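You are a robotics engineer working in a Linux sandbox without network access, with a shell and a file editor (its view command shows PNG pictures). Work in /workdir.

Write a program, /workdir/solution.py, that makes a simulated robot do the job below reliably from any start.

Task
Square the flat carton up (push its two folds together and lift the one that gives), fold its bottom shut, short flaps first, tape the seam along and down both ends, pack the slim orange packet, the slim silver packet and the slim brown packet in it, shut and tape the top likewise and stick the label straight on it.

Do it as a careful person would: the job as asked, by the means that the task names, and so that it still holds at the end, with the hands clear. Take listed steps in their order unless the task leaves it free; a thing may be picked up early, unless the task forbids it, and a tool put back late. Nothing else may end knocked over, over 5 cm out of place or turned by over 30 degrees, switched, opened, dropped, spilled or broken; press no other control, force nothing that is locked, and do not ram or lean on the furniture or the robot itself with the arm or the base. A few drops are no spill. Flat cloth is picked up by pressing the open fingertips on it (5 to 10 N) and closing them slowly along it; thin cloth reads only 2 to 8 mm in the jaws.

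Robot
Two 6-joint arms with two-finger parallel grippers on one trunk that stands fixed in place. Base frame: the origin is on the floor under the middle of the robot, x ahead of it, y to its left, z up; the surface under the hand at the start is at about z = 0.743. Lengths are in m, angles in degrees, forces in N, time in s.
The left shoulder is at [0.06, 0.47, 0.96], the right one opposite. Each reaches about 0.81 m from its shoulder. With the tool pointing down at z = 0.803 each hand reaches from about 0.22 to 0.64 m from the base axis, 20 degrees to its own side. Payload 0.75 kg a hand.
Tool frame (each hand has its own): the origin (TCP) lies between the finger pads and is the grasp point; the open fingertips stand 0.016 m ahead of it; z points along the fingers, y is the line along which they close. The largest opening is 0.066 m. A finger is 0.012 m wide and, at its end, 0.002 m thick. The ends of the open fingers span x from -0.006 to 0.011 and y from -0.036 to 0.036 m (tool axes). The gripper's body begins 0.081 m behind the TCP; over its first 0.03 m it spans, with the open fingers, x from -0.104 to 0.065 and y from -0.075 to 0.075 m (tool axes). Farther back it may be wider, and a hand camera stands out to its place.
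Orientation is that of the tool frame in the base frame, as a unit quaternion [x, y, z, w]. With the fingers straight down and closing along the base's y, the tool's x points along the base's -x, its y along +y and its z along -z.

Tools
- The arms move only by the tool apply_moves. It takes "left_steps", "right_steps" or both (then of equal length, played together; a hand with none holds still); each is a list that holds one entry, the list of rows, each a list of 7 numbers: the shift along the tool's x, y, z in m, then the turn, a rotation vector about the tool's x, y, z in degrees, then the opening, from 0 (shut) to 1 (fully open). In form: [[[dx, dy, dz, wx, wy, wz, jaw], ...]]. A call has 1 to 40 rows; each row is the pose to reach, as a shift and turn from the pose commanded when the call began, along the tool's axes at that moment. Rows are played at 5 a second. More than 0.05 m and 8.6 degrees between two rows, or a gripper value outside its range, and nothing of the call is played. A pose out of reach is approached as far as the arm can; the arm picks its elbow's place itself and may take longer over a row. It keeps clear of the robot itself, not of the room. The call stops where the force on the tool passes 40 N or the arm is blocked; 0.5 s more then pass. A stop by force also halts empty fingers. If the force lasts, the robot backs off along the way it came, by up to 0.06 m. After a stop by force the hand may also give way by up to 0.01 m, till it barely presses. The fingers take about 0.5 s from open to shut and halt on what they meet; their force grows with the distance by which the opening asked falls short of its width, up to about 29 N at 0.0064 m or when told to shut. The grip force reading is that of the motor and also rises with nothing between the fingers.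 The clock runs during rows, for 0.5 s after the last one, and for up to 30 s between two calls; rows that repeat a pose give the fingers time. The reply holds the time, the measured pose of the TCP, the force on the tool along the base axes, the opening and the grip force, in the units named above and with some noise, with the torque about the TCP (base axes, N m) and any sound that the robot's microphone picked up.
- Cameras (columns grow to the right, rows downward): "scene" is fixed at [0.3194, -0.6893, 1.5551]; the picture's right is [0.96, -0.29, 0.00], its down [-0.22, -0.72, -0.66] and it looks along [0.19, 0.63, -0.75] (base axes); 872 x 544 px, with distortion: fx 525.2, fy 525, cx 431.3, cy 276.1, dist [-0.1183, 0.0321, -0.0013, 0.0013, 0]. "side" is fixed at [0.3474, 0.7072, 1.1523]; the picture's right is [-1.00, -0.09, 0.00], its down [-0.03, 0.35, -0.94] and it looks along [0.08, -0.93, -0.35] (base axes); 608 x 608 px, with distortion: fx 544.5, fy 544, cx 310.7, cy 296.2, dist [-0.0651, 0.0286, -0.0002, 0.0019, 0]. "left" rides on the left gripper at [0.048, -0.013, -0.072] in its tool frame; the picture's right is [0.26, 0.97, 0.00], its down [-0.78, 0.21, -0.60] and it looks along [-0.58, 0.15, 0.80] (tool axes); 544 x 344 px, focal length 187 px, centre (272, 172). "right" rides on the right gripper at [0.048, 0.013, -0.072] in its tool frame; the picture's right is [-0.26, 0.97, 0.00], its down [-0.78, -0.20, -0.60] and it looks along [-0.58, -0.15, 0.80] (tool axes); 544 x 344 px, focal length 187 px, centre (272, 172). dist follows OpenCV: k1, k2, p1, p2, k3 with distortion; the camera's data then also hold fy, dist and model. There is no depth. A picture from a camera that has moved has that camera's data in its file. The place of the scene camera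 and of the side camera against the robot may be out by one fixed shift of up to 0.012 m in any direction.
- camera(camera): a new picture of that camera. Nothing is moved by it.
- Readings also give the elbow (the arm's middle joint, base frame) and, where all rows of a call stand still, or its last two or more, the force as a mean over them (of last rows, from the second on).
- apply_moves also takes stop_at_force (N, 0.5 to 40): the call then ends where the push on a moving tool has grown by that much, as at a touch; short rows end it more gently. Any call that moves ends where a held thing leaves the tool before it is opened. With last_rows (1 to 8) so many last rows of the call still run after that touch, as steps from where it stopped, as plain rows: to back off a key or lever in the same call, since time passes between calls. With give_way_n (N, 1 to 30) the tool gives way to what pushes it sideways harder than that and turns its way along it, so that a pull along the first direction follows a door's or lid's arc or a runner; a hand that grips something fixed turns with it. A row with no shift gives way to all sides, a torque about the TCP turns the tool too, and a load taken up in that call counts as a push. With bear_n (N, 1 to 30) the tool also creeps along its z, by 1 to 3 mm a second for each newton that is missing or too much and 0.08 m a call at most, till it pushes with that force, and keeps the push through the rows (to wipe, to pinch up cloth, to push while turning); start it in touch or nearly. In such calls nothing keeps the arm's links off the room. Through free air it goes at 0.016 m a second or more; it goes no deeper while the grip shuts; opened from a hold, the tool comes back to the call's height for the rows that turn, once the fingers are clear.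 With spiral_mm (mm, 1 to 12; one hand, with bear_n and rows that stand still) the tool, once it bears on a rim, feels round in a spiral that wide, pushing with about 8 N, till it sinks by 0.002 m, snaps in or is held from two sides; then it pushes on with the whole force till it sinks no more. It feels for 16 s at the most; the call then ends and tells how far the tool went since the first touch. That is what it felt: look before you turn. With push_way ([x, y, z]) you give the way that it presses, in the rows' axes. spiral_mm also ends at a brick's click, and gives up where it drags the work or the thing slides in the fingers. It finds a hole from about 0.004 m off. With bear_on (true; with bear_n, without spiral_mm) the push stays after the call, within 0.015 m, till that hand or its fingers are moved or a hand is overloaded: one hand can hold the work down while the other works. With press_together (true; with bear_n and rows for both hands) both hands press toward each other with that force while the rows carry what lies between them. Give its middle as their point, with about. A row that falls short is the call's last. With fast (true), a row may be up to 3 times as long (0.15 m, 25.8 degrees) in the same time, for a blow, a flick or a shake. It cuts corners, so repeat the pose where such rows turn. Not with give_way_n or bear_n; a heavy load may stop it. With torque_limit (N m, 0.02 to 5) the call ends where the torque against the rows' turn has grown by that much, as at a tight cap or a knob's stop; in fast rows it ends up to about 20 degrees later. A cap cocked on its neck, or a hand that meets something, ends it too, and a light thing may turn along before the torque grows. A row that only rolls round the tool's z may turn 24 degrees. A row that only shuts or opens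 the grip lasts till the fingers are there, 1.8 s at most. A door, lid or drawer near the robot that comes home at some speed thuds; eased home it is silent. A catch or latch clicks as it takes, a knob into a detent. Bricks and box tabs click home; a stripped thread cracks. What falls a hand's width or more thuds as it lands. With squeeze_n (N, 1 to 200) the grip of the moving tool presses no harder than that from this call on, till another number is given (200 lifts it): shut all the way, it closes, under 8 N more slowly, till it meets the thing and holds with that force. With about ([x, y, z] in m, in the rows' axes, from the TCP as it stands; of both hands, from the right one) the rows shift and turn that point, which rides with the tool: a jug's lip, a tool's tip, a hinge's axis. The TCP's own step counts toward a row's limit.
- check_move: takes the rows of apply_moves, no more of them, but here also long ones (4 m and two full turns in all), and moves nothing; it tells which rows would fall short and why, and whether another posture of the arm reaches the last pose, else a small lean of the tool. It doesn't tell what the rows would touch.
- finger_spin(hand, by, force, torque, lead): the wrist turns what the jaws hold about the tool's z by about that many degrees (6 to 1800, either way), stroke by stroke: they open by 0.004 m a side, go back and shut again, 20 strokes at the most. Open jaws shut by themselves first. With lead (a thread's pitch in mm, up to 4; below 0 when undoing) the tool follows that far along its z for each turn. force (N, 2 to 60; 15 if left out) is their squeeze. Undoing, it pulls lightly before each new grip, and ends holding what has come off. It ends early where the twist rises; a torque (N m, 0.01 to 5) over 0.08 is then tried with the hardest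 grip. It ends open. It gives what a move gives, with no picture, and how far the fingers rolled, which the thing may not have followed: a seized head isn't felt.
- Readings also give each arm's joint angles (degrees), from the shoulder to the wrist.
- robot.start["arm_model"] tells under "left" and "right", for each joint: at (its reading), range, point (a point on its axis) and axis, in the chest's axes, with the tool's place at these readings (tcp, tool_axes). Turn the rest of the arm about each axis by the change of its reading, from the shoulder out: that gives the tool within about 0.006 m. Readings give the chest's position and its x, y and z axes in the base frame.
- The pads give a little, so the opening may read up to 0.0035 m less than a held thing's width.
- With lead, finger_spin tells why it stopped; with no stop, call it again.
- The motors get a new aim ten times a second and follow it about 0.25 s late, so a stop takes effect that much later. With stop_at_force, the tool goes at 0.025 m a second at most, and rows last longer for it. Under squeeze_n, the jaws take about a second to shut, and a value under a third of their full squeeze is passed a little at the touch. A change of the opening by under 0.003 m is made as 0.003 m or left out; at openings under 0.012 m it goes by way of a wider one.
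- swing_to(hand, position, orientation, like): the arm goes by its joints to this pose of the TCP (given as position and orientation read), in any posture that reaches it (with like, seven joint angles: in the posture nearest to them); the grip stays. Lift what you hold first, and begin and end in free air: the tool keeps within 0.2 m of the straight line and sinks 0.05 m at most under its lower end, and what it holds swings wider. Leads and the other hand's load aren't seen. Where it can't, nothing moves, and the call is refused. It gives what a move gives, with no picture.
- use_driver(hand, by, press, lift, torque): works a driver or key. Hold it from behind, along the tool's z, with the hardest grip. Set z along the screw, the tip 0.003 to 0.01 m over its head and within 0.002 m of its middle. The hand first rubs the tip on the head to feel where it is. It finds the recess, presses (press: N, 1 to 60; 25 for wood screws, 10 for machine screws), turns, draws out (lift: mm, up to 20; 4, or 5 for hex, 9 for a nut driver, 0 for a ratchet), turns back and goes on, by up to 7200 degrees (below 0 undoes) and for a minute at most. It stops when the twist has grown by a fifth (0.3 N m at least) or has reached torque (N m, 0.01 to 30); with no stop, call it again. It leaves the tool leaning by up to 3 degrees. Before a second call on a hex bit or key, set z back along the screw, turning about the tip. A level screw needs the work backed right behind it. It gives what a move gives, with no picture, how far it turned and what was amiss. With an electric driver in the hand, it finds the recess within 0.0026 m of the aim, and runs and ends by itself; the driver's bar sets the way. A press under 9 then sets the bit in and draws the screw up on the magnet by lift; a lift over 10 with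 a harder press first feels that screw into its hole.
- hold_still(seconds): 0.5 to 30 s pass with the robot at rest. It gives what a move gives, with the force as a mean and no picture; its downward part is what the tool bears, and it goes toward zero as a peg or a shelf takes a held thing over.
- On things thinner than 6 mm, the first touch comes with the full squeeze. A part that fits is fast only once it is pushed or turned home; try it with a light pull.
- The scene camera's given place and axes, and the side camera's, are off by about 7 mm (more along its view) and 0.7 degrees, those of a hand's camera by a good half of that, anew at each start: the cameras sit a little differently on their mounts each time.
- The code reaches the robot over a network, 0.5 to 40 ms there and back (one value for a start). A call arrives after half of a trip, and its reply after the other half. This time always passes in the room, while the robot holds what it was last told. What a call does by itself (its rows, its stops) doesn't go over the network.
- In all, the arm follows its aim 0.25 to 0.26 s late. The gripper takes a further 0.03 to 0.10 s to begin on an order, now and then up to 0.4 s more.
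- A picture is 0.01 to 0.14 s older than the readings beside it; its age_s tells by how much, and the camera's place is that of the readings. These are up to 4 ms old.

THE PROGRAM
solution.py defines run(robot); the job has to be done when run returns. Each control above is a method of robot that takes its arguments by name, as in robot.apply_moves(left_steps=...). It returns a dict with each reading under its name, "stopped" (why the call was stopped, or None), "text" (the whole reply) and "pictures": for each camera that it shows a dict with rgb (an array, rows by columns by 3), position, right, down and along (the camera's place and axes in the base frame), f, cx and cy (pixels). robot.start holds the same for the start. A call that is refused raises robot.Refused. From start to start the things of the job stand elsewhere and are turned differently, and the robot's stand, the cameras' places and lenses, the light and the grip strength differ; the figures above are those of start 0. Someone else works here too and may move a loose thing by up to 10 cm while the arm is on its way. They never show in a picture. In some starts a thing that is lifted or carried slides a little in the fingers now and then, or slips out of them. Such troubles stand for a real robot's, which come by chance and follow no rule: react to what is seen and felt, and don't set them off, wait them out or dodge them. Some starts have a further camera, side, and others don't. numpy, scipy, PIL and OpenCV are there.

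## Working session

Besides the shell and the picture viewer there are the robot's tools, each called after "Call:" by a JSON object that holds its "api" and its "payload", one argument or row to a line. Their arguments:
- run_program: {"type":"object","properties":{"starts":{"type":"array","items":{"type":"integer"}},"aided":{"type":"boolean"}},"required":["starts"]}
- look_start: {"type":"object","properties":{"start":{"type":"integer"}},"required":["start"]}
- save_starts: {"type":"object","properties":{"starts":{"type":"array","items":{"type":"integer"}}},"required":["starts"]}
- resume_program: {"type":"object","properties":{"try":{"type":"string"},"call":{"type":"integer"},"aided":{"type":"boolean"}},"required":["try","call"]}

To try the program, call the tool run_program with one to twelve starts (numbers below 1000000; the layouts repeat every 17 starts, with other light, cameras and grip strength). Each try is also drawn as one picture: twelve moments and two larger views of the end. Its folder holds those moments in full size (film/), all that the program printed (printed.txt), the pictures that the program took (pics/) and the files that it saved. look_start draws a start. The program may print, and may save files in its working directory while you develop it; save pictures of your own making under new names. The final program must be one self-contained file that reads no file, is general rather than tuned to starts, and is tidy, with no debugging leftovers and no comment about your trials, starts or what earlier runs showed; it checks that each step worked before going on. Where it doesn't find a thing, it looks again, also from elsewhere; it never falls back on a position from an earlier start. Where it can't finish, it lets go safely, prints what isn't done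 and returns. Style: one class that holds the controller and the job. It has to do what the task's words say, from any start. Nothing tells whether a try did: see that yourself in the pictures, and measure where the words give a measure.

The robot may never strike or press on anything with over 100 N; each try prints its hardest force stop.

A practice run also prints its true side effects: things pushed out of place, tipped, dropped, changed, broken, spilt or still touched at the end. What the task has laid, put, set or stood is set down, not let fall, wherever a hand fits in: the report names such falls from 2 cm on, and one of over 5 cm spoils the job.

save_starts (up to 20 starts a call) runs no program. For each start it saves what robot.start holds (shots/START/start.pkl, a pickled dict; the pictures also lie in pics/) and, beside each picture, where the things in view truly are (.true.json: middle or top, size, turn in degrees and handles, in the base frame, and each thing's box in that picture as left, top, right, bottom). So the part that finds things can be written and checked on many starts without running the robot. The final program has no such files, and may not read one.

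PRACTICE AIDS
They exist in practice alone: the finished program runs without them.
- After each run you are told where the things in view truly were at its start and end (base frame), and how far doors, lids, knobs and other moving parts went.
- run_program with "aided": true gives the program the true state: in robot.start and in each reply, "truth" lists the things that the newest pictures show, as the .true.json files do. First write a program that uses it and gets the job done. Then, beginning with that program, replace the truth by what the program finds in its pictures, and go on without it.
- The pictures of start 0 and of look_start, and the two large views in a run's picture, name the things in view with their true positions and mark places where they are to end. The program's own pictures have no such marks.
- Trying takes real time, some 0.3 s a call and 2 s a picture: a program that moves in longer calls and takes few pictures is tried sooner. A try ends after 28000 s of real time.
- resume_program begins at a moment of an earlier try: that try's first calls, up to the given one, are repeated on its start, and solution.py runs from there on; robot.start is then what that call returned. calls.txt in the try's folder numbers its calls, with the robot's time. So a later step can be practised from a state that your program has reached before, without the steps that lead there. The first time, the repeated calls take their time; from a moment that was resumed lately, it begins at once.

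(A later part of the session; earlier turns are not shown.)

```bash
cd /workdir/dev; ls; wc -l sol.py; cat ed.py; cat pdry.sh; cat devrun.py; cat ../solution.py
```

```text
L
__pycache__
brief.sh
cal.pkl
camfits.pkl
col.py
core.py
core2.py
crop.py
devrun.py
dry.py
ed.py
exp.py
exp_full.py
exp_tape2.py
fit_cam.py
fit_cam2.py
fit_cam3.py
fit_cam4.py
fit_k.py
fit_servo.py
full.py
last.sh
lay.py
mc.py
montage.py
off.py
outs.sh
pd.py
pd2.py
pd3.py
pd4.py
pd5.py
pd6.py
pdry.sh
pk.py
show.py
show2.py
sol.py
sol_039.py
sol_045.py
sol_050.py
sol_055.py
t1.py
t2.py
t3.py
t4.py
t5.py
tools.py
tp.py
tt.py
1370 sol.py
"""tiny edit helper: from ed import *; rep/between; done()"""
S=[open('/workdir/dev/sol.py').read()]
def rep(a,b):
    assert a in S[0],a
    S[0]=S[0].replace(a,b)
def between(a,b,new):
    s=S[0]; i=s.index(a); j=s.index(b,i+1) if b else len(s); S[0]=s[:i]+new+s[j:]
def done(): open('/workdir/dev/sol.py','w').write(S[0])
for g in "0 1 2 3 4 5 6 7" "8 9 10 11 12 13 14 15 16"; do ( OMP_NUM_THREADS=1 python /workdir/dev/dry.py $g > /tmp/dry2_$(echo $g | cut -d' ' -f1).txt 2>&1 ) & done; wait; cat /tmp/dry2_?.txt | grep -v -E '^$|finger-handle' | sed -E 's/\| pack brown 0 [^|]*room -[0-9.]+ 1.0 ?/|rake/' | cut -c1-250 | head -40
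"""dev wrapper round sol.CartonPacker: logging, truth comparison, checkpoints"""
import sys,os,re,pickle,time,traceback,types; sys.path.insert(0,'/workdir/dev')
import numpy as np
src=open('/workdir/dev/sol.py').read(); sol=types.ModuleType('sol'); exec(compile(src,'/workdir/dev/sol.py','exec'),sol.__dict__); globals().update({k:v for k,v in sol.__dict__.items() if k[0]!='_' and k!='run'})
np.set_printoptions(precision=3,suppress=True,linewidth=200,legacy='1.25')
f0=lambda a,k=0:','.join('%.*f'%(k,x) for x in a)
class Dev(CartonPacker):
    def __init__(s,robot,state=None):
        CartonPacker.__init__(s,robot); s.n=0; s.T={}
        if state: s.__dict__.update(pickle.load(open('/workdir/runs/%s/state_%d.pkl'%state,'rb')))
        s.fake=robot.__class__.__name__=='Fake'; s.note(robot.start); globals()['logf']=open('log.txt','w',buffering=1); open('sol_used.py','w').write(src)
    def note(s,r):
        for t in r.get('truth') or []: s.T[t['name']]=t
    def save(s,tag=''):
        pickle.dump({k:v for k,v in s.__dict__.items() if k not in('robot','reading','logf','fake') and not callable(v)},open(f'state_{s.n}.pkl','wb')); print('CK',s.n,tag,'t',s.reading['time_s'],s.ang())
    def ang(s):
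        T=s.T
        if 'flat carton' not in T: return ''
        g=lambda n:'%.0f'%T['flat carton '+n]['now'] if 'flat carton '+n in T else '?'; t=T['flat carton']
        return f"c {f0(t['centre'],3)} y{t['yaw']:.0f} t{t['tilt']} w{g('left wall')} "+' '.join(e[0]+','.join(g(f'{n} {e} flap') for n in('left','right','front','back')) for e in('bottom','top'))
    def call(s,control,**kw):
        if s.room: return s.reading
        s.n+=1; r=CartonPacker.call(s,control,**kw); s.note(r)
        st=[f for f in traceback.extract_stack() if f.filename.endswith('sol.py') and f.name not in('play','call','<listcomp>')]
        where=' '.join(f'{f.name}:{f.lineno}' for f in st[-2:-1])+' '+(st[-1].name if st else '')
        extra=[l for l in r['text'].split('\n') if not re.match(r'(left_|right_|chest|time_s|taken|stops so far|(left|right) joints allow)',l)]
        if control=='camera':
            pickle.dump(dict(name=kw['camera'],pic=r['pictures'][kw['camera']],reading={k:v for k,v in s.reading.items() if k not in('pictures','truth')},T=dict(s.T),cal=(s.zero_error,s.mount_error,s.cast)),open(f'v{s.n:03d}.pkl','wb')) if not s.fake else 0
            print(s.n,where,kw['camera'],file=logf)
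        else:
            print(s.n,where,*[f"| {h[0]} e {f0((s.tool(h)-s.goal(h))[:3,3]*1000)} F {f0(r[h+'_wrist_force'])} w{s.width(h)*1000:.0f}" for h in HANDS if h+'_steps' in kw],'|',s.ang(),*extra,file=logf)
        for l in extra:
            if 'heard: rip' not in l: print('   >>',s.n,where,l[:200])
        return r
    def order(s,h,q):
        T=CartonPacker.order(s,h,q); return tool_pose(h,q) if s.fake else T
    def rehearse(s,step,options,*a):
        f=step.__func__; twins=[]
        def g(self,*b): self.why={}; f(self,*b); twins.append(self)
        c,r=CartonPacker.rehearse(s,types.MethodType(g,s),options,*a); T={h:twins[list(options).index(c[h])] for h in HANDS}
        print('  >',f.__name__,*a,list(c.values()),*[T[h].why[h] for h in HANDS if T[h].room[h]<.5],'room',*['%.1f'%T[h].room[h] for h in HANDS]); return c,r
    def blame(s,h,t):
        s.why[h]='%s@%s %s'%(h[0],[f.lineno for f in traceback.extract_stack() if f.filename.endswith('sol.py') and f.name not in('move','travel','solve','play','press','settle','grip')][-1],t)
    def solve(s,h,T):
        old=s.room and s.room[h]; q=CartonPacker.solve(s,h,T)
        if s.room and s.room[h]<old: s.blame(h,'far')
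        return q
    def play(s,paths,**k):
        old=s.room and dict(s.room); CartonPacker.play(s,paths,**k)
        for h in paths if s.room else []:
            if s.room[h]<min(old[h],.5):
                q=min(paths[h],key=lambda q:s.room_at(h,q)); m=np.minimum(q-s.zero_error[h]-JOINT_MIN,JOINT_MAX-q+s.zero_error[h])/JOINT_SPARE
                s.blame(h,'jump' if s.room_at(h,q)>s.room[h]+1e-6 else f'q{m.argmin()+1}' if m.min()<s.room[h]+1e-6 else 'obst')
    def true_box(s):
        t=s.T['flat carton']; F=pose([*t['centre'][:2],s.box[2,3]],turn(Z,t['yaw']))
        return min([shift(*s.offset[:2])@F@shift(0,k*.0865)@turn(Z,a) for k in(-1,1) for a in(0,180)],key=lambda B:gap(B,s.box)[0]+gap(B,s.box)[1]/1000)
    def find_box(s):
        if s.fake or s.room: return 0
        s.best=-1; d=CartonPacker.find_box(s); B=s.true_box(); print('  box',s.n,'moved %.0f'%(d*1000),'err',f0((s.box-B)[:2,3]*1000),'%.1f'%(heading(s.box)-heading(B)),'score %.2f'%s.best,'at',f0(s.box[:2,3],3),round(heading(s.box))); return d
    def adjust(s,flat,views):
        F,a=CartonPacker.adjust(s,flat,views); s.offset=F[:3,3]-s.T['flat carton']['centre']+[0,0,.0017]; print('  adjust',round(a,2),s.vs_flat(F),*[f0(s.zero_error[h],1) for h in HANDS]); return F,a
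    def vs_flat(s,F):
        t=s.T.get('flat carton')
        return t and f"err {f0((F[:3,3]-t['centre']+[0,0,.0017])*1000)} {heading(F)-t['yaw']:.1f}"
    def search(s,*a,**k):
        r=CartonPacker.search(s,*a,**k); s.best=max(getattr(s,'best',-1),r[1]); s.scores=getattr(s,'scores',[])[-3:]+[r[1]]; return r
    def find_lying(s,skews):
        if s.fake or s.room: return 0
        s.best=-1; d=CartonPacker.find_lying(s,skews); print('  lying',s.n,s.vs_flat(s.flat),'skew',s.skew,'score %.2f'%s.best); return d
    def true_on_table(s,name,z=0,spin=0):
        t=s.T[name]; return pose([*np.add(t['centre'],s.offset)[:2],s.table+z],turn(Z,t['yaw']+spin))
    def true_gun(s): return s.true_on_table('red tape gun',.023)@shift(-.058,-.018)
    def find_gun(s,reach):
        if s.room: return 0
        if s.fake: s.gun=s.true_gun(); s.obstacles['tape roll']=(s.gun@shift(.094,.027),np.array([.05,.05,.035])); return 0
        s.best=-1; s.support=0; d=CartonPacker.find_gun(s,reach); E=inverse(s.true_gun())@s.gun; print('  gun',s.n,'moved %.0f'%(d*1000),'err',f0(E[:2,3]*1000),'%.1f'%heading(E),'score %.2f'%s.best,s.support); return d
    def fit(s,*a,**k):
        r=CartonPacker.fit(s,*a,**k); s.support=max(r[1],getattr(s,'support',0)); return r
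    def held_gun(s):
        from core2 import gun_truth
        g=shift(-.058,-.018,.023); return pose(s.offset)@gun_truth(s.T['red tape gun'],s.tool('right')@inverse(s.hold))@g
    def measure_hold(s):
        if s.room or s.fake: return
        s.support=0; CartonPacker.measure_hold(s); G=s.held_gun(); M=s.tool('right')@inverse(s.hold)
        print('  hold',s.n,f0(s.hold[:3,3]*1000),'sag %.0f'%np.degrees(np.arctan2(s.hold[0,2],-s.hold[2,2])),'roller err',f0((at(inverse(G)@M,ROLLER)-ROLLER)*1000),'rot',f0(rotation_vector(inverse(G)@M),1),'n',s.support)
    def roll(s,*st):
        for x in st:
            CartonPacker.roll(s,x)
            if not(s.room or s.fake): print('    roller',x,f0(at(inverse(s.true_box()@shift(z=HINGE))@s.held_gun(),ROLLER)*1000),file=logf)
    cheat=False
    def find_packet(s,c,views,reach,yaws):
        G=s.true_on_table(f'slim {c} packet'); old=s.packet
        if s.fake: s.packet=G; return 0
        s.best=-1
        try: d=CartonPacker.find_packet(s,c,views,reach,yaws)
        except RuntimeError:
            if not s.cheat: print('  packet',c,'not seen %.2f'%s.best); raise
        E=inverse(G)@s.packet; print('  packet',c,s.n,'err',f0(E[:2,3]*1000),'%.0f'%((heading(E)+90)%180-90),'score %.2f'%s.best)
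        if s.cheat: s.packet=min(G,G@turn(Z,180),key=lambda P:gap(P,old)[1])
        return gap(old,s.packet)[0]
    def rake(s,*a):
        CartonPacker.rake(s,*a)
        if s.fake and not s.room:
            t=min([t for t in s.T.values() if 'packet' in t['name']],key=lambda t:np.linalg.norm(t['centre']-s.packet[:3,3])); t['centre'][:2]=(s.packet[:3,3]-.07*s.packet[:3,1]*np.sign(s.packet[0,1]))[:2]
    def find_label(s,views,reach):
        G=s.true_on_table('label',.075,90); s.best=-1
        if s.fake: s.pinpoint=lambda *a:(G,1)
        d=CartonPacker.find_label(s,views,reach); E=inverse(G)@s.label; print('  label',s.n,'err',f0(E[:2,3]*1000),'%.1f'%heading(E),'score %.2f'%s.best); return d
    def tape_marks(s,top,views):
        m=CartonPacker.tape_marks(s,top,views)|s.fake; print('  tape',s.n,''.join('.#'[int(x)] for x in m)); return m
    def stands(s):
        if s.fake: s.rise(.33); s.stand_by(s.spot[:3,3]+.1*Z,.33); return True
        s.scores=[]; r=CartonPacker.stands(s); print('  stands',r,f0(s.scores,2)); return r
    def bottom_up(s):
        if s.fake: s.view_box(); return not s.flaps_up
        return CartonPacker.bottom_up(s)
    def pack(s,*a):
        CartonPacker.pack(s,*a)
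        if not(s.fake or s.room):
            s.look('left'); B=inverse(s.true_box()); print('  inbox',s.n,*[f"{c[0]} {f0(at(B,np.add(s.T[f'slim {c} packet']['centre'],s.offset))*1000)}" for c in('orange','silver','brown')][:1+('orange','silver','brown').index(a[0])])
    def check_lying(s):
        r=CartonPacker.check_lying(s)
        if s.fake:
            s.skew=26 if s.skew<10 else 86
            if s.skew>80: s.flat=s.flat@shift(.047)
        return s.skew
    def succeeds(s,name,step,*a):
        def g(*a):
            try: step(*a)
            except Exception as e: print('!!',s.n,[f'{f.name}:{f.lineno}' for f in traceback.extract_tb(e.__traceback__) if f.filename.endswith('sol.py') and f.name not in('perform','require','play')],s.ang()); raise
        if s.fake: step(*a); return True
        return CartonPacker.succeeds(s,name,g,*a)
    def go(s,first=0,last=99):
        if s.fake and not first:
            from fit_cam import flat_truth
            F=flat_truth(s.T); s.sight_flat=lambda:(F,[]); s.adjust=lambda *a:(F,1); s.cast={}; s.offset=np.zeros(3)
        if s.fake: s.look=lambda *a:[]
        for k,step in list(enumerate(s.steps()))[first:last+1]:
            if not s.achieve(*step): print('GAVE UP',k); return
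            s.save(f'{k}:{step[1].__name__}')
    def require(s,c,t):
        if not(s.fake and 'fingers' in t): CartonPacker.require(s,c,t)
def resumed(robot,run):
    """find the checkpoint of that run number whose time matches"""
    import glob
    for f in glob.glob(f'/workdir/runs/{run}_start*/out.txt'):
        for l in open(f):
            m=re.match(r'CK (\d+) (\d+):\S+ t ([\d.]+)',l)
            if m and abs(float(m[3])-robot.start['time_s'])<.06: return Dev(robot,(f.split('/')[-2],int(m[1]))),int(m[2])+1
    raise Exception('no checkpoint at %s'%robot.start['time_s'])
import sys, traceback
def run(robot):
    sys.path.insert(0,'/workdir/dev')
    src=open('/workdir/dev/exp.py').read()
    open('exp_used.py','w').write(src)
    g={}
    out=sys.stdout; sys.stdout=open('out.txt','w',buffering=1)
    try:
        exec(compile(src,'exp.py','exec'),g)
        g['run'](robot)
    except Exception:
        print('EXC',[f'{f.name}:{f.lineno}' for f in traceback.extract_tb(sys.exc_info()[2])][2:],traceback.format_exc().splitlines()[-1][:200]); print(traceback.format_exc()[-80:],file=out)
    sys.stdout=out
```

```bash
cd /workdir/dev; sed -n 1,480p sol.py
```

```text
"""Set up a flat carton, tape its bottom, pack it, tape its top and label it.

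Lengths are in m, angles in degrees, forces in N; poses are 4 x 4 matrices in the base frame.
"""
import copy
import itertools

import cv2
import numpy as np
from scipy.optimize import least_squares
from scipy.spatial.transform import Rotation

HANDS = ("left", "right")
SIDE = {"left": 1, "right": -1}
X, Y, Z = np.eye(3)

# The arms: link lengths, joint limits, and how their soft joints yield.
UPPER_ARM, FOREARM, HAND_LENGTH, ELBOW_CROOK = 0.3059, 0.300, 0.1998, 11.23
JOINT_MIN = np.array([-174, -103, 24, -174, 4, -174])
JOINT_MAX = np.array([174, 69.5, 177, 174, 125, 174])
JOINT_SPARE = np.array([3, 3, 8, 20, 11, 10])
JOINT_SENSE = {"left": np.array([-1, 1, 1, -1, 1, -1]), "right": np.ones(6)}
SHOULDER = {hand: np.array([0.06, 0.47 * SIDE[hand], 0.96]) for hand in HANDS}
FRICTION_LAG = np.array([0.2, 0.68, 0.47, 0.24, 0.18, 0.35])
YIELD_PER_NM = np.array([0.68, 0.28, 0.38, 0.72, 0.15, 4.5])
SAG_PER_LEVER = np.array([[0, 0, 0, 0], [3.3, 1.7, 1.0, 0.2], [0, 1.7, 0.7, 0],
                          [0, 0, 2.5, 1.3], [0, 0, 1.6, 0.6], [0, 0, 0, -0.8]])
FINGERTIP = np.array([0.003, 0, 0.016])
OPENING = 0.066
HAND_BODY = np.array([*itertools.product((-0.03, 0.03), (-0.075, -0.03, 0.03, 0.075), (-0.081, -0.11)),
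                      *itertools.product((-0.11, -0.07, 0.066), (-0.021, 0.021), (-0.09, -0.125)),
                      *itertools.product((-0.035, 0.035), (-0.035, 0.035), (-0.16, -0.23)),
                      *((0, side * y, z) for side in (-1, 1) for y, z in ((0.055, -0.02), (0.073, -0.05)))])

# The carton, from its middle: outer half length and width, flap hinge, shut face, end of the open flaps.
HALF_LENGTH, HALF_WIDTH, HINGE, TAPED, RIM = 0.123, 0.088, 0.051, 0.053, 0.136
BOARD_TINT = np.array([0.23, 0.33])
GLARE = {"orange": 0.4, "brown": 0.2, "silver": 0.8, "white": 1}
ON_THE_LEVEL = (30, 30, 0, 0, 0, 10)
LEANS = (10, 15, 5, 20, 0, -10, -20, 25, 30, 35, 40, 45)
FLAP_GRIPS = tuple(itertools.product((15, 0, 30, -15, -30), (0, 180), (0, -0.05)))
SIDE_GRIPS = tuple(itertools.product((20, 30, 40), (0, 25, -25)))
TWISTS = (-4, 0, 4, -8, 8, -12, 12)
PACKET_GRIPS = tuple(itertools.product((0, 180), (20, 24, 28)))
NEARBY = np.arange(-0.13, 0.131, 0.01)


# ---------------------------------------------------------------- geometry

def sin(angle):
    return np.sin(np.radians(angle))


def cos(angle):
    return np.cos(np.radians(angle))


def unit(vectors):
    vectors = np.asarray(vectors, float)
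    return vectors / (np.linalg.norm(vectors, axis=-1, keepdims=True) + 1e-12)


def pose(position=(0, 0, 0), axes=np.eye(3)):
    result = np.eye(4)
    result[:3, :3], result[:3, 3] = axes[:3, :3], position
    return result


def shift(x=0.0, y=0.0, z=0.0):
    return pose((x, y, z))


def turn(axis, angle=1.0):
    return pose(axes=cv2.Rodrigues(np.radians(angle) * np.asarray(axis, float))[0])


def nudge(six):
    """A small displacement given as a shift in mm and a rotation vector in degrees."""
    return pose(six[:3] / 1000, turn(six[3:]))


def inverse(frame):
    return pose(-frame[:3, :3].T @ frame[:3, 3], frame[:3, :3].T)


def at(frame, points):
    return np.asarray(points, float) @ frame[:3, :3].T + frame[:3, 3]


def aim(z_way, x_way):
    """The orientation with its z along z_way and its x as near to x_way as can be."""
    z_way = unit(z_way)
    y_way = unit(np.cross(z_way, x_way))
    return pose(axes=np.stack([np.cross(y_way, z_way), y_way, z_way], axis=1))


def heading(frame):
    return np.degrees(np.arctan2(frame[1, 0], frame[0, 0]))


def rotation_vector(frame):
    return Rotation.from_matrix(frame[:3, :3]).as_rotvec(degrees=True)


def gap(first, second):
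    """Distance and angle between two poses."""
    step = inverse(first) @ second
    return np.linalg.norm(step[:3, 3]), np.linalg.norm(rotation_vector(step))


def blend(first, second, share):
    axes = first @ turn(rotation_vector(inverse(first) @ second), share)
    return pose(first[:3, 3] * (1 - share) + second[:3, 3] * share, axes)


def block(xs, ys, zs):
    return np.array(list(itertools.product(xs, ys, zs)), float)


def tip_at(frame, point, axes, finger=0):
    """The tool pose that puts the fingertips (or one open finger, +1 or -1) at a frame's point."""
    return frame @ pose(point, axes) @ pose(-FINGERTIP - finger * OPENING / 2 * Y)


# ---------------------------------------------------------------- kinematics

def arm_chain(hand, joints):
    """Tool pose, and a point and the axis of each joint."""
    q = joints * JOINT_SENSE[hand]
    waist = turn(Z, q[0])
    elbow = SHOULDER[hand] + UPPER_ARM * (waist @ turn(Y, q[1] + ELBOW_CROOK))[:3, 2]
    forearm = waist @ turn(Y, q[1] + q[2]) @ turn(Z, q[3])
    wrist = elbow + FOREARM * forearm[:3, 2]
    tool = pose(wrist, forearm @ turn(Y, q[4]) @ turn(Z, q[5])) @ shift(z=HAND_LENGTH)
    points = np.array([SHOULDER[hand]] * 2 + [elbow] + [wrist] * 3)
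    axes = np.array([Z, waist[:3, 1], waist[:3, 1], forearm[:3, 2], forearm[:3, 1], tool[:3, 2]])
    return tool, points, axes * JOINT_SENSE[hand][:, None]


def tool_pose(hand, joints):
    return arm_chain(hand, joints)[0]


def arm_joints(hand, tool):
    """Joint angles for a tool pose, limits aside; None beyond the arm's length."""
    wrist = tool[:3, 3] - HAND_LENGTH * tool[:3, 2] - SHOULDER[hand]
    span = np.linalg.norm(wrist)
    if not 0.05 < span < UPPER_ARM + FOREARM - 0.002:
        return None
    inner = np.degrees(np.arccos((UPPER_ARM**2 + FOREARM**2 - span**2) / (2 * UPPER_ARM * FOREARM)))
    rise = np.degrees(np.arccos((UPPER_ARM**2 + span**2 - FOREARM**2) / (2 * UPPER_ARM * span)))
    waist = np.degrees(np.arctan2(wrist[1], wrist[0]))
    shoulder = np.degrees(np.arccos(wrist[2] / span)) - rise - ELBOW_CROOK
    elbow = 180 - inner + ELBOW_CROOK
    rest = inverse(turn(Z, waist) @ turn(Y, shoulder + elbow)) @ tool
    hand_angles = np.degrees([np.arctan2(rest[1, 2], rest[0, 2]), np.arccos(np.clip(rest[2, 2], -1, 1)),
                              np.arctan2(rest[2, 1], -rest[2, 0])])
    return np.array([waist, shoulder, elbow, *hand_angles]) * JOINT_SENSE[hand]


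def arm_balls(hand, joints, opening):
    """Balls (x, y, z, radius) that enclose an arm."""
    tool, points, _ = arm_chain(hand, joints)
    rods = [(points[0] - 0.12 * Z, 0.09, points[0], 0.07), (points[0], 0.07, points[2], 0.08),
            (points[2], 0.06, points[3], 0.05), (points[3], 0.06, at(tool, -0.11 * Z), 0.05),
            (at(tool, (0, -0.06, -0.095)), 0.035, at(tool, (0, 0.06, -0.095)), 0.035),
            (at(tool, (-0.085, 0, -0.115)), 0.045, at(tool, (0.05, 0, -0.105)), 0.03)]
    rods += [(at(tool, FINGERTIP + side * opening / 2 * Y), 0.012,
              at(tool, (0, side * (opening / 2 + 0.025), -0.06)), 0.038) for side in (-1, 1)]
    return np.vstack([np.linspace([*a, r_a], [*b, r_b], 10) for a, r_a, b, r_b in rods])


# ---------------------------------------------------------------- pictures

def project(view, eye, points):
    """Pixel places of points; those behind the camera land far outside the picture."""
    local = at(inverse(eye), points)
    depth = np.maximum(local[..., 2], 1e-3)
    x, y = local[..., 0] / depth, local[..., 1] / depth
    k1, k2, p1, p2, k3 = view["dist"]
    r2 = np.minimum(x * x + y * y, 2.0)
    gain = 1 + r2 * (k1 + r2 * (k2 + r2 * k3))
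    bent = [x * gain + 2 * p1 * x * y + p2 * (r2 + 2 * x * x), y * gain + 2 * p2 * x * y + p1 * (r2 + 2 * y * y)]
    return np.stack(bent, axis=-1) * view["focus"] + view["centre"] + 1e5 * (local[..., 2:] < 1e-3)


def sample(image, pixels):
    """Bilinear values at a two-dimensional array of pixel places; 0 outside."""
    return cv2.remap(image, np.clip(pixels - 0.5, -9, 9999).astype(np.float32), None, cv2.INTER_LINEAR)


def outline(corners, eye, spacing=0.008):
    """Points along the silhouette of a convex body seen from eye, with their edges' and outward ways."""
    rays = corners - eye
    toward = np.clip(eye, corners.min(axis=0), corners.max(axis=0)) - eye + 1e-6
    flat = rays @ aim(toward, (0.3, 0.5, 0.8))[:3, :3]
    ring = corners[cv2.convexHull((flat[:, :2] / flat[:, 2:]).astype(np.float32), returnPoints=False)[:, 0]]
    points, along = [], []
    for start, end in zip(ring, np.roll(ring, 1, axis=0)):
        count = max(1, int(np.linalg.norm(end - start) / spacing))
        points += [start + (end - start) * (k + 0.5) / count for k in range(count)]
        along += [unit(end - start)] * count
    points, along = np.array(points), np.array(along)
    out = unit(np.cross(along, points - eye))
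    return points, along, out * np.sign(np.sum(out * (points - corners.mean(axis=0)), axis=1))[:, None]


def colour_map(view, colour):
    """+1 where a picture shows that colour, -1 where it shows another, 0 where the robot hides it."""
    if colour not in view:
        red, yellow, light = view["tint"][..., 0], view["tint"][..., 1], view["rgb"][..., 0]
        foil, warmth = (red > 0.33 + yellow / 5) & (yellow > 0.35 * red), red + yellow - view["table tint"]
        tests = {
            "board": lambda: (yellow > 0.22) & (red > 0.12) & (red < np.minimum(yellow + 0.03, 0.35 + yellow / 4)),
            "tape": lambda: (yellow > 0.56) & (red > 0.3) & (red < 0.58),
            "red": lambda: (red > 0.5) & (yellow < 0.3 * red),
            "orange": lambda: foil & (yellow > np.minimum(red + 0.1, 0.8)),
            "brown": lambda: foil & (yellow < np.minimum(red + 0.1, 0.8)),
            "silver": lambda: (warmth > 0.035) & (warmth < 0.2) & (light > 60) & ~view["robot"],
            "white": lambda: (warmth > 0.035) & (warmth < 0.25) & (light > 130),
        }
        glare = (light > min(232, 1.22 * view["table light"])) & ((warmth < 0.2) | (light > 232))
        view[colour] = np.select([tests[colour](), glare, view["robot"]], np.float32([1, GLARE.get(colour, -1), 0]),
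                                 np.float32(-1))
    return view[colour]


def likeness(view, eye, shape, frame, shifts, margin):
    """For each shift of a frame: how well, up to 1, a shape's colours end at its silhouette."""
    scores = []
    for corners, colour in shape:
        points, _, out = outline(corners, at(inverse(frame), eye[:3, 3]), 0.006 + margin)
        inside, outside = (sample(colour_map(view, colour), project(view, eye, shifts[:, None] + ring))
                           for ring in at(frame, [points - margin * out, points + margin * out]))
        scores.append(inside - np.maximum(outside, 0))
    return np.maximum(np.hstack(scores).mean(axis=1), -0.4)


def edge_matches(view, eye, shape, frame, reach):
    """Pair silhouette points of a shape with the colour edges found within reach of them.

    Gives the points in the shape's frame, the edges' pixels, and their outward normals.
    """
    found = []
    for corners, colour in shape:
        points, along, out = outline(corners, at(inverse(frame), eye[:3, 3]))
        pixels, ahead, beside = (project(view, eye, at(frame, points + 0.001 * way)) for way in (0, along, out))
        normals = unit((ahead - pixels)[:, ::-1] * (1, -1))
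        scale = np.sum((beside - pixels) * normals, axis=1) * 1000
        normals *= np.sign(scale)[:, None]
        limit = np.clip(reach * np.abs(scale), 2.5, 50)[:, None]
        steps = np.arange(-np.ceil(limit.max()) - 4, np.ceil(limit.max()) + 4.1, 0.5)
        probes = pixels[:, None] + steps[:, None] * normals[:, None]
        member, rgb = sample(colour_map(view, colour), probes), sample(view["rgb"], probes)
        contrast = np.linalg.norm(rgb[:, 6:-10] - rgb[:, 10:-6], axis=2)
        border = (member[:, 4:-12] > 0) & (member[:, 13:-3] < -0.5) & (member[:, 16:] < -0.5)
        steps = steps[8:-8]
        score = contrast * border * (np.abs(steps) < limit) * (1 - 0.4 * np.abs(steps) / limit)
        best = np.clip(score.argmax(axis=1), 1, len(steps) - 2)
        rows = np.arange(len(best))
        before, peak, after = (contrast[rows, best + k] for k in (-1, 0, 1))
        offset = steps[best] + 0.25 * np.clip((after - before) / np.maximum(2 * peak - before - after, 1e-3), -1, 1)
        good = score[rows, best] > 8
        found.append((points[good], (pixels + offset[:, None] * normals)[good], normals[good]))
    return [np.vstack(column) for column in zip(*found)]


def misfit(view, eye, frame, matches):
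    points, pixels, normals = matches
    return np.sum((project(view, eye, at(frame, points)) - pixels) * normals, axis=1)


# ---------------------------------------------------------------- shapes: lists of (convex body, colour)

TABLE_TOP = block(np.arange(0.34, 0.7, 0.02), np.arange(-0.2, 0.3, 0.02), (0.74,))

# The flat carton's frame lies under the middle of its lowest long wall, x toward the fold that gives.
FLAT_SHEET = [(block((-0.118, 0.288), (-RIM, RIM), (0.01,)), "board")]
FLAT_FLAPS = [(np.array([(x, side * y, z) for x, z in ends for y in (0.06, rim)]), "board") for side in (-1, 1)
              for ends, rim in ((((-0.117, 0.0065), (0.04, 0.0114)), 0.1333),
                                (((0.06, 0.0125), (0.287, 0.0125)), 0.1363))]


def lying_tube(skew):
    """The carton on its side, its end walls at this angle to the table."""
    lean, height = 0.173 * cos(skew), 0.003 + 0.173 * sin(skew)
    ends = np.array([-HALF_LENGTH, HALF_LENGTH])
    return [(np.vstack([block(ends, (-RIM, RIM), (0,)), block(ends + lean, (-RIM, RIM), (height,))]), "board")]


def standing_box(below, flaps_up):
    """The carton on end, with all four upper flaps standing, only the two long ones, or none."""
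    ends = (-HALF_LENGTH, HALF_LENGTH)
    shape = [(block(ends, (-HALF_WIDTH, HALF_WIDTH), (-below, RIM if flaps_up == 4 else HINGE)), "board")]
    if flaps_up == 2:
        shape += [(block(ends, (side * HALF_WIDTH,), (HINGE, RIM)), "board") for side in (-1, 1)]
    return shape


def disc(x, y, radius, zs):
    return np.array([(x + radius * cos(angle), y + radius * sin(angle), z) for angle in range(0, 360, 10) for z in zs])


# The tape gun's frame lies where the fingers take its handle, x toward its nose, z up while it lies on the table.
GUN = [(block((-0.094, 0.035), (-0.0095, 0.0095), (-0.009, 0.021)), "red"),
       (disc(0.094, 0.027, 0.054, (-0.018, 0.03)), "tape"), (disc(0.094, 0.027, 0.038, (0.031,)), "red")]
GUN_HEIGHT, GUN_SAG = 0.023, 50
ROLLER = np.array([0.1995, -0.0325, 0.006])

# A packet's frame lies under its middle, the label's in its middle with the free end toward -x.
PACKET = np.vstack([block((-0.063, 0.063), (-0.025, 0.025), (0.0115,)),
                    block((-0.054, 0.054), (-0.021, 0.021), (0.002, 0.021))])
LABEL = [(block((-0.057, 0.057), (-0.038, 0.038), (0,)), "white")]
LABEL_HEIGHT = 0.075


class CartonPacker:
    """The controller for the two soft arms and the cameras, and the job that they do."""

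    def __init__(self, robot):
        self.robot = robot
        self.reading = robot.start
        self.fixed_cameras = [name for name in robot.start["pictures"] if name not in HANDS]
        self.zero_error = {hand: np.zeros(6) for hand in HANDS}
        self.mount_error = {name: np.zeros(6) for name in (*HANDS, *self.fixed_cameras)}
        self.cast = {name: np.array([-0.03, 0.01]) for name in self.mount_error}
        self.jaw = {hand: 1.0 for hand in HANDS}
        self.ordered, self.target, self.trend, self.trim, self.push, self.pushing = {}, {}, {}, {}, {}, {}
        self.take_over()
        self.obstacles = {"stand": (shift(z=0.415), np.array([0.18, 0.65, 0.415]))}
        self.room = None        # while a step is rehearsed: the least room that each arm has had
        self.tries = 0          # how often the present step has failed
        self.way_back = {}      # for a hand that has lifted something: the poses by which it is set down again
        self.table = None       # height of the table
        self.flat = None        # frame of the carton while it lies
        self.skew = 2.0         # angle of its walls while it lies
        self.box = None         # frame of the carton's middle once it stands, x along the seam
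        self.flaps_up = 4       # how many of its upper flaps stand
        self.spot = None        # where both hands can work on the box
        self.clearing = None    # where there is room to turn it over
        self.gun = None         # where the tape gun lies
        self.hold = None        # the right tool in the gun's frame, while it holds the gun
        self.packet = None      # where the packet lies that is to go in next
        self.label = None       # where the label lies on its feeder

    # ------------------------------------------------------------ moving

    def call(self, control, **arguments):
        reply = self.reading if self.room else getattr(self.robot, control)(**arguments)
        if "left_position" in reply:
            self.reading = reply
        return reply

    def joints(self, hand):
        return np.delete(self.reading[hand + "_joint angles"], 2)

    def width(self, hand):
        return self.reading[hand + "_gripper_width"]

    def tool(self, hand):
        """Where a tool truly is."""
        return self.goal(hand) if self.room else tool_pose(hand, self.joints(hand) + self.zero_error[hand])

    def tip(self, hand, finger=0):
        return at(self.tool(hand), FINGERTIP + finger * OPENING / 2 * Y)

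    def goal(self, hand):
        return tool_pose(hand, self.target[hand])

    def lag(self):
        """How far the two hands together are held back from their goals."""
        return sum(gap(self.tool(hand), self.goal(hand))[0] for hand in HANDS)

    def take_over(self):
        """Go on from where the arms stand, as at the start and after a stop."""
        for hand in HANDS:
            self.ordered[hand] = pose(self.reading[hand + "_position"],
                                      Rotation.from_quat(self.reading[hand + "_orientation"]).as_matrix())
            self.target[hand] = self.joints(hand) + self.zero_error[hand]
            self.trend[hand], self.trim[hand] = np.zeros(6), np.zeros(6)
            self.push[hand], self.pushing[hand] = np.zeros(3), np.zeros(3)

    def anchor(self):
        """Tell the robot the hands' poses outright, so that the rows count from poses that are known."""
        for hand in HANDS:
            tool = self.order(hand, self.target[hand])
            self.call("swing_to", hand=hand, position=tool[:3, 3].tolist(), like=self.reading[hand + "_joint angles"],
                      orientation=Rotation.from_matrix(tool[:3, :3]).as_quat().tolist())
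            self.ordered[hand] = tool

    def room_at(self, hand, joints):
        """How far an arm is from its limits and from obstacles: ample from 1 on, none under 0."""
        read, body = joints - self.zero_error[hand], at(tool_pose(hand, joints), HAND_BODY)
        return min(*(np.minimum(read - JOINT_MIN, JOINT_MAX - read) / JOINT_SPARE),
                   *((np.abs(at(inverse(frame), body)) - half).max(axis=1).min() / 0.015
                     for frame, half in self.obstacles.values()))

    def solve(self, hand, tool):
        joints = arm_joints(hand, tool)
        if self.room and joints is None:
            self.room[hand] = -99
            return self.target[hand]
        self.require(joints is not None and self.room_at(hand, joints) > -0.3, f"the {hand} hand can't get there")
        return joints

    def require(self, condition, trouble):
        if not (condition or self.room):
            raise RuntimeError(trouble)

    def rehearse(self, step, options, *arguments):
        """Go through a step in thought with each option; gives the best for each hand, and the room they leave."""
        rooms = {hand: [] for hand in HANDS}
        for option in options:
            twin = copy.copy(self)
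            vars(twin).update({name: copy.copy(value) for name, value in vars(self).items() if name != "robot"})
            twin.room = dict.fromkeys(HANDS, 1.0)
            step.__func__(twin, *arguments, dict.fromkeys(HANDS, option))
            for hand in HANDS:
                rooms[hand].append(round(twin.room[hand], 1))
            if all(max(room) >= 1 for room in rooms.values()):
                break
        return {hand: options[np.argmax(rooms[hand])] for hand in HANDS}, min(map(max, rooms.values()))

    def perform(self, step, options, *arguments):
        choice, room = self.rehearse(step, options, *arguments)
        self.require(room > -0.25, "the work is out of reach")
        step(*arguments, choice)

    def order(self, hand, joints):
        """The pose to command so that an arm comes to these joints despite sag, friction and its push."""
        self.trend[hand] = np.clip(self.trend[hand] + (joints - self.target[hand]) / 0.15, -1, 1)
        self.target[hand] = joints
        missing = self.push[hand] - self.pushing[hand]
        self.pushing[hand] = self.pushing[hand] + unit(missing) * min(2.5, np.linalg.norm(missing))
        tool, points, axes = arm_chain(hand, joints)
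        levers = [points[2] - points[1], points[3] - points[2], 0.2 * tool[:3, 2], -0.1 * tool[:3, 0]]
        sag = np.sum(SAG_PER_LEVER * (axes @ np.cross(levers, -Z).T), axis=1)
        give = YIELD_PER_NM * (np.cross(axes, tool[:3, 3] - points) @ self.pushing[hand])
        lead = FRICTION_LAG * self.trend[hand] + self.trim[hand] + give - sag
        return tool_pose(hand, np.clip(joints - self.zero_error[hand] + lead, JOINT_MIN, JOINT_MAX))

    def play(self, paths, **options):
        """Run equally long lists of joint angles, one row for each."""
        if self.room:
            for hand, path in paths.items():
                stride = np.abs(np.diff([self.target[hand], *path], axis=0)).max()
                self.room[hand] = min(self.room[hand], (45 - stride) / 25, *(self.room_at(hand, q) for q in path))
                self.target[hand] = path[-1]
            return
        rows = [{hand: self.ordered[hand] for hand in paths}]
        for joints in zip(*paths.values()):
            last, new = rows[-1], {hand: self.order(hand, q) for hand, q in zip(paths, joints)}
            parts = int(np.max([np.divide(gap(last[hand], new[hand]), (0.048, 8.4)) for hand in paths])) + 1
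            rows += [{hand: blend(last[hand], new[hand], (k + 1) / parts) for hand in paths} for k in range(parts)]
        for first in range(1, len(rows), 40):
            batch, steps = rows[first:first + 40], {}
            for hand in paths:
                relative = [inverse(self.ordered[hand]) @ row[hand] for row in batch]
                steps[hand + "_steps"] = [[np.r_[step[:3, 3], rotation_vector(step), self.jaw[hand]].tolist()
                                           for step in relative]]
            reply = self.call("apply_moves", **steps, **options)
            if reply["stopped"]:
                self.take_over()
                raise RuntimeError(reply["stopped"])
            self.ordered.update(batch[-1])
            self.require("out of reach" not in reply["text"], "a pose was out of reach")

    def move(self, speed=0.1, about=np.zeros(3), **tools):
        """Take the hands together along straight lines through a pose, or equally many poses, each."""
        ways = {hand: [self.goal(hand), *np.reshape(poses, (-1, 4, 4))] @ pose(about) for hand, poses in tools.items()}
        paths = {hand: [] for hand in tools}
        for k in range(1, len(next(iter(ways.values())))):
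            rows = int(np.max([np.divide(gap(way[k - 1], way[k]), (0.2 * speed, 6)) for way in ways.values()])) + 1
            for hand, way in ways.items():
                paths[hand] += [self.solve(hand, blend(way[k - 1], way[k], (row + 1) / rows) @ pose(-about))
                                for row in range(rows)]
        self.play(paths)

    def travel(self, speed=0.2, **tools):
        """Move through free air: the tool point goes straight while the wrist joints turn evenly."""
```

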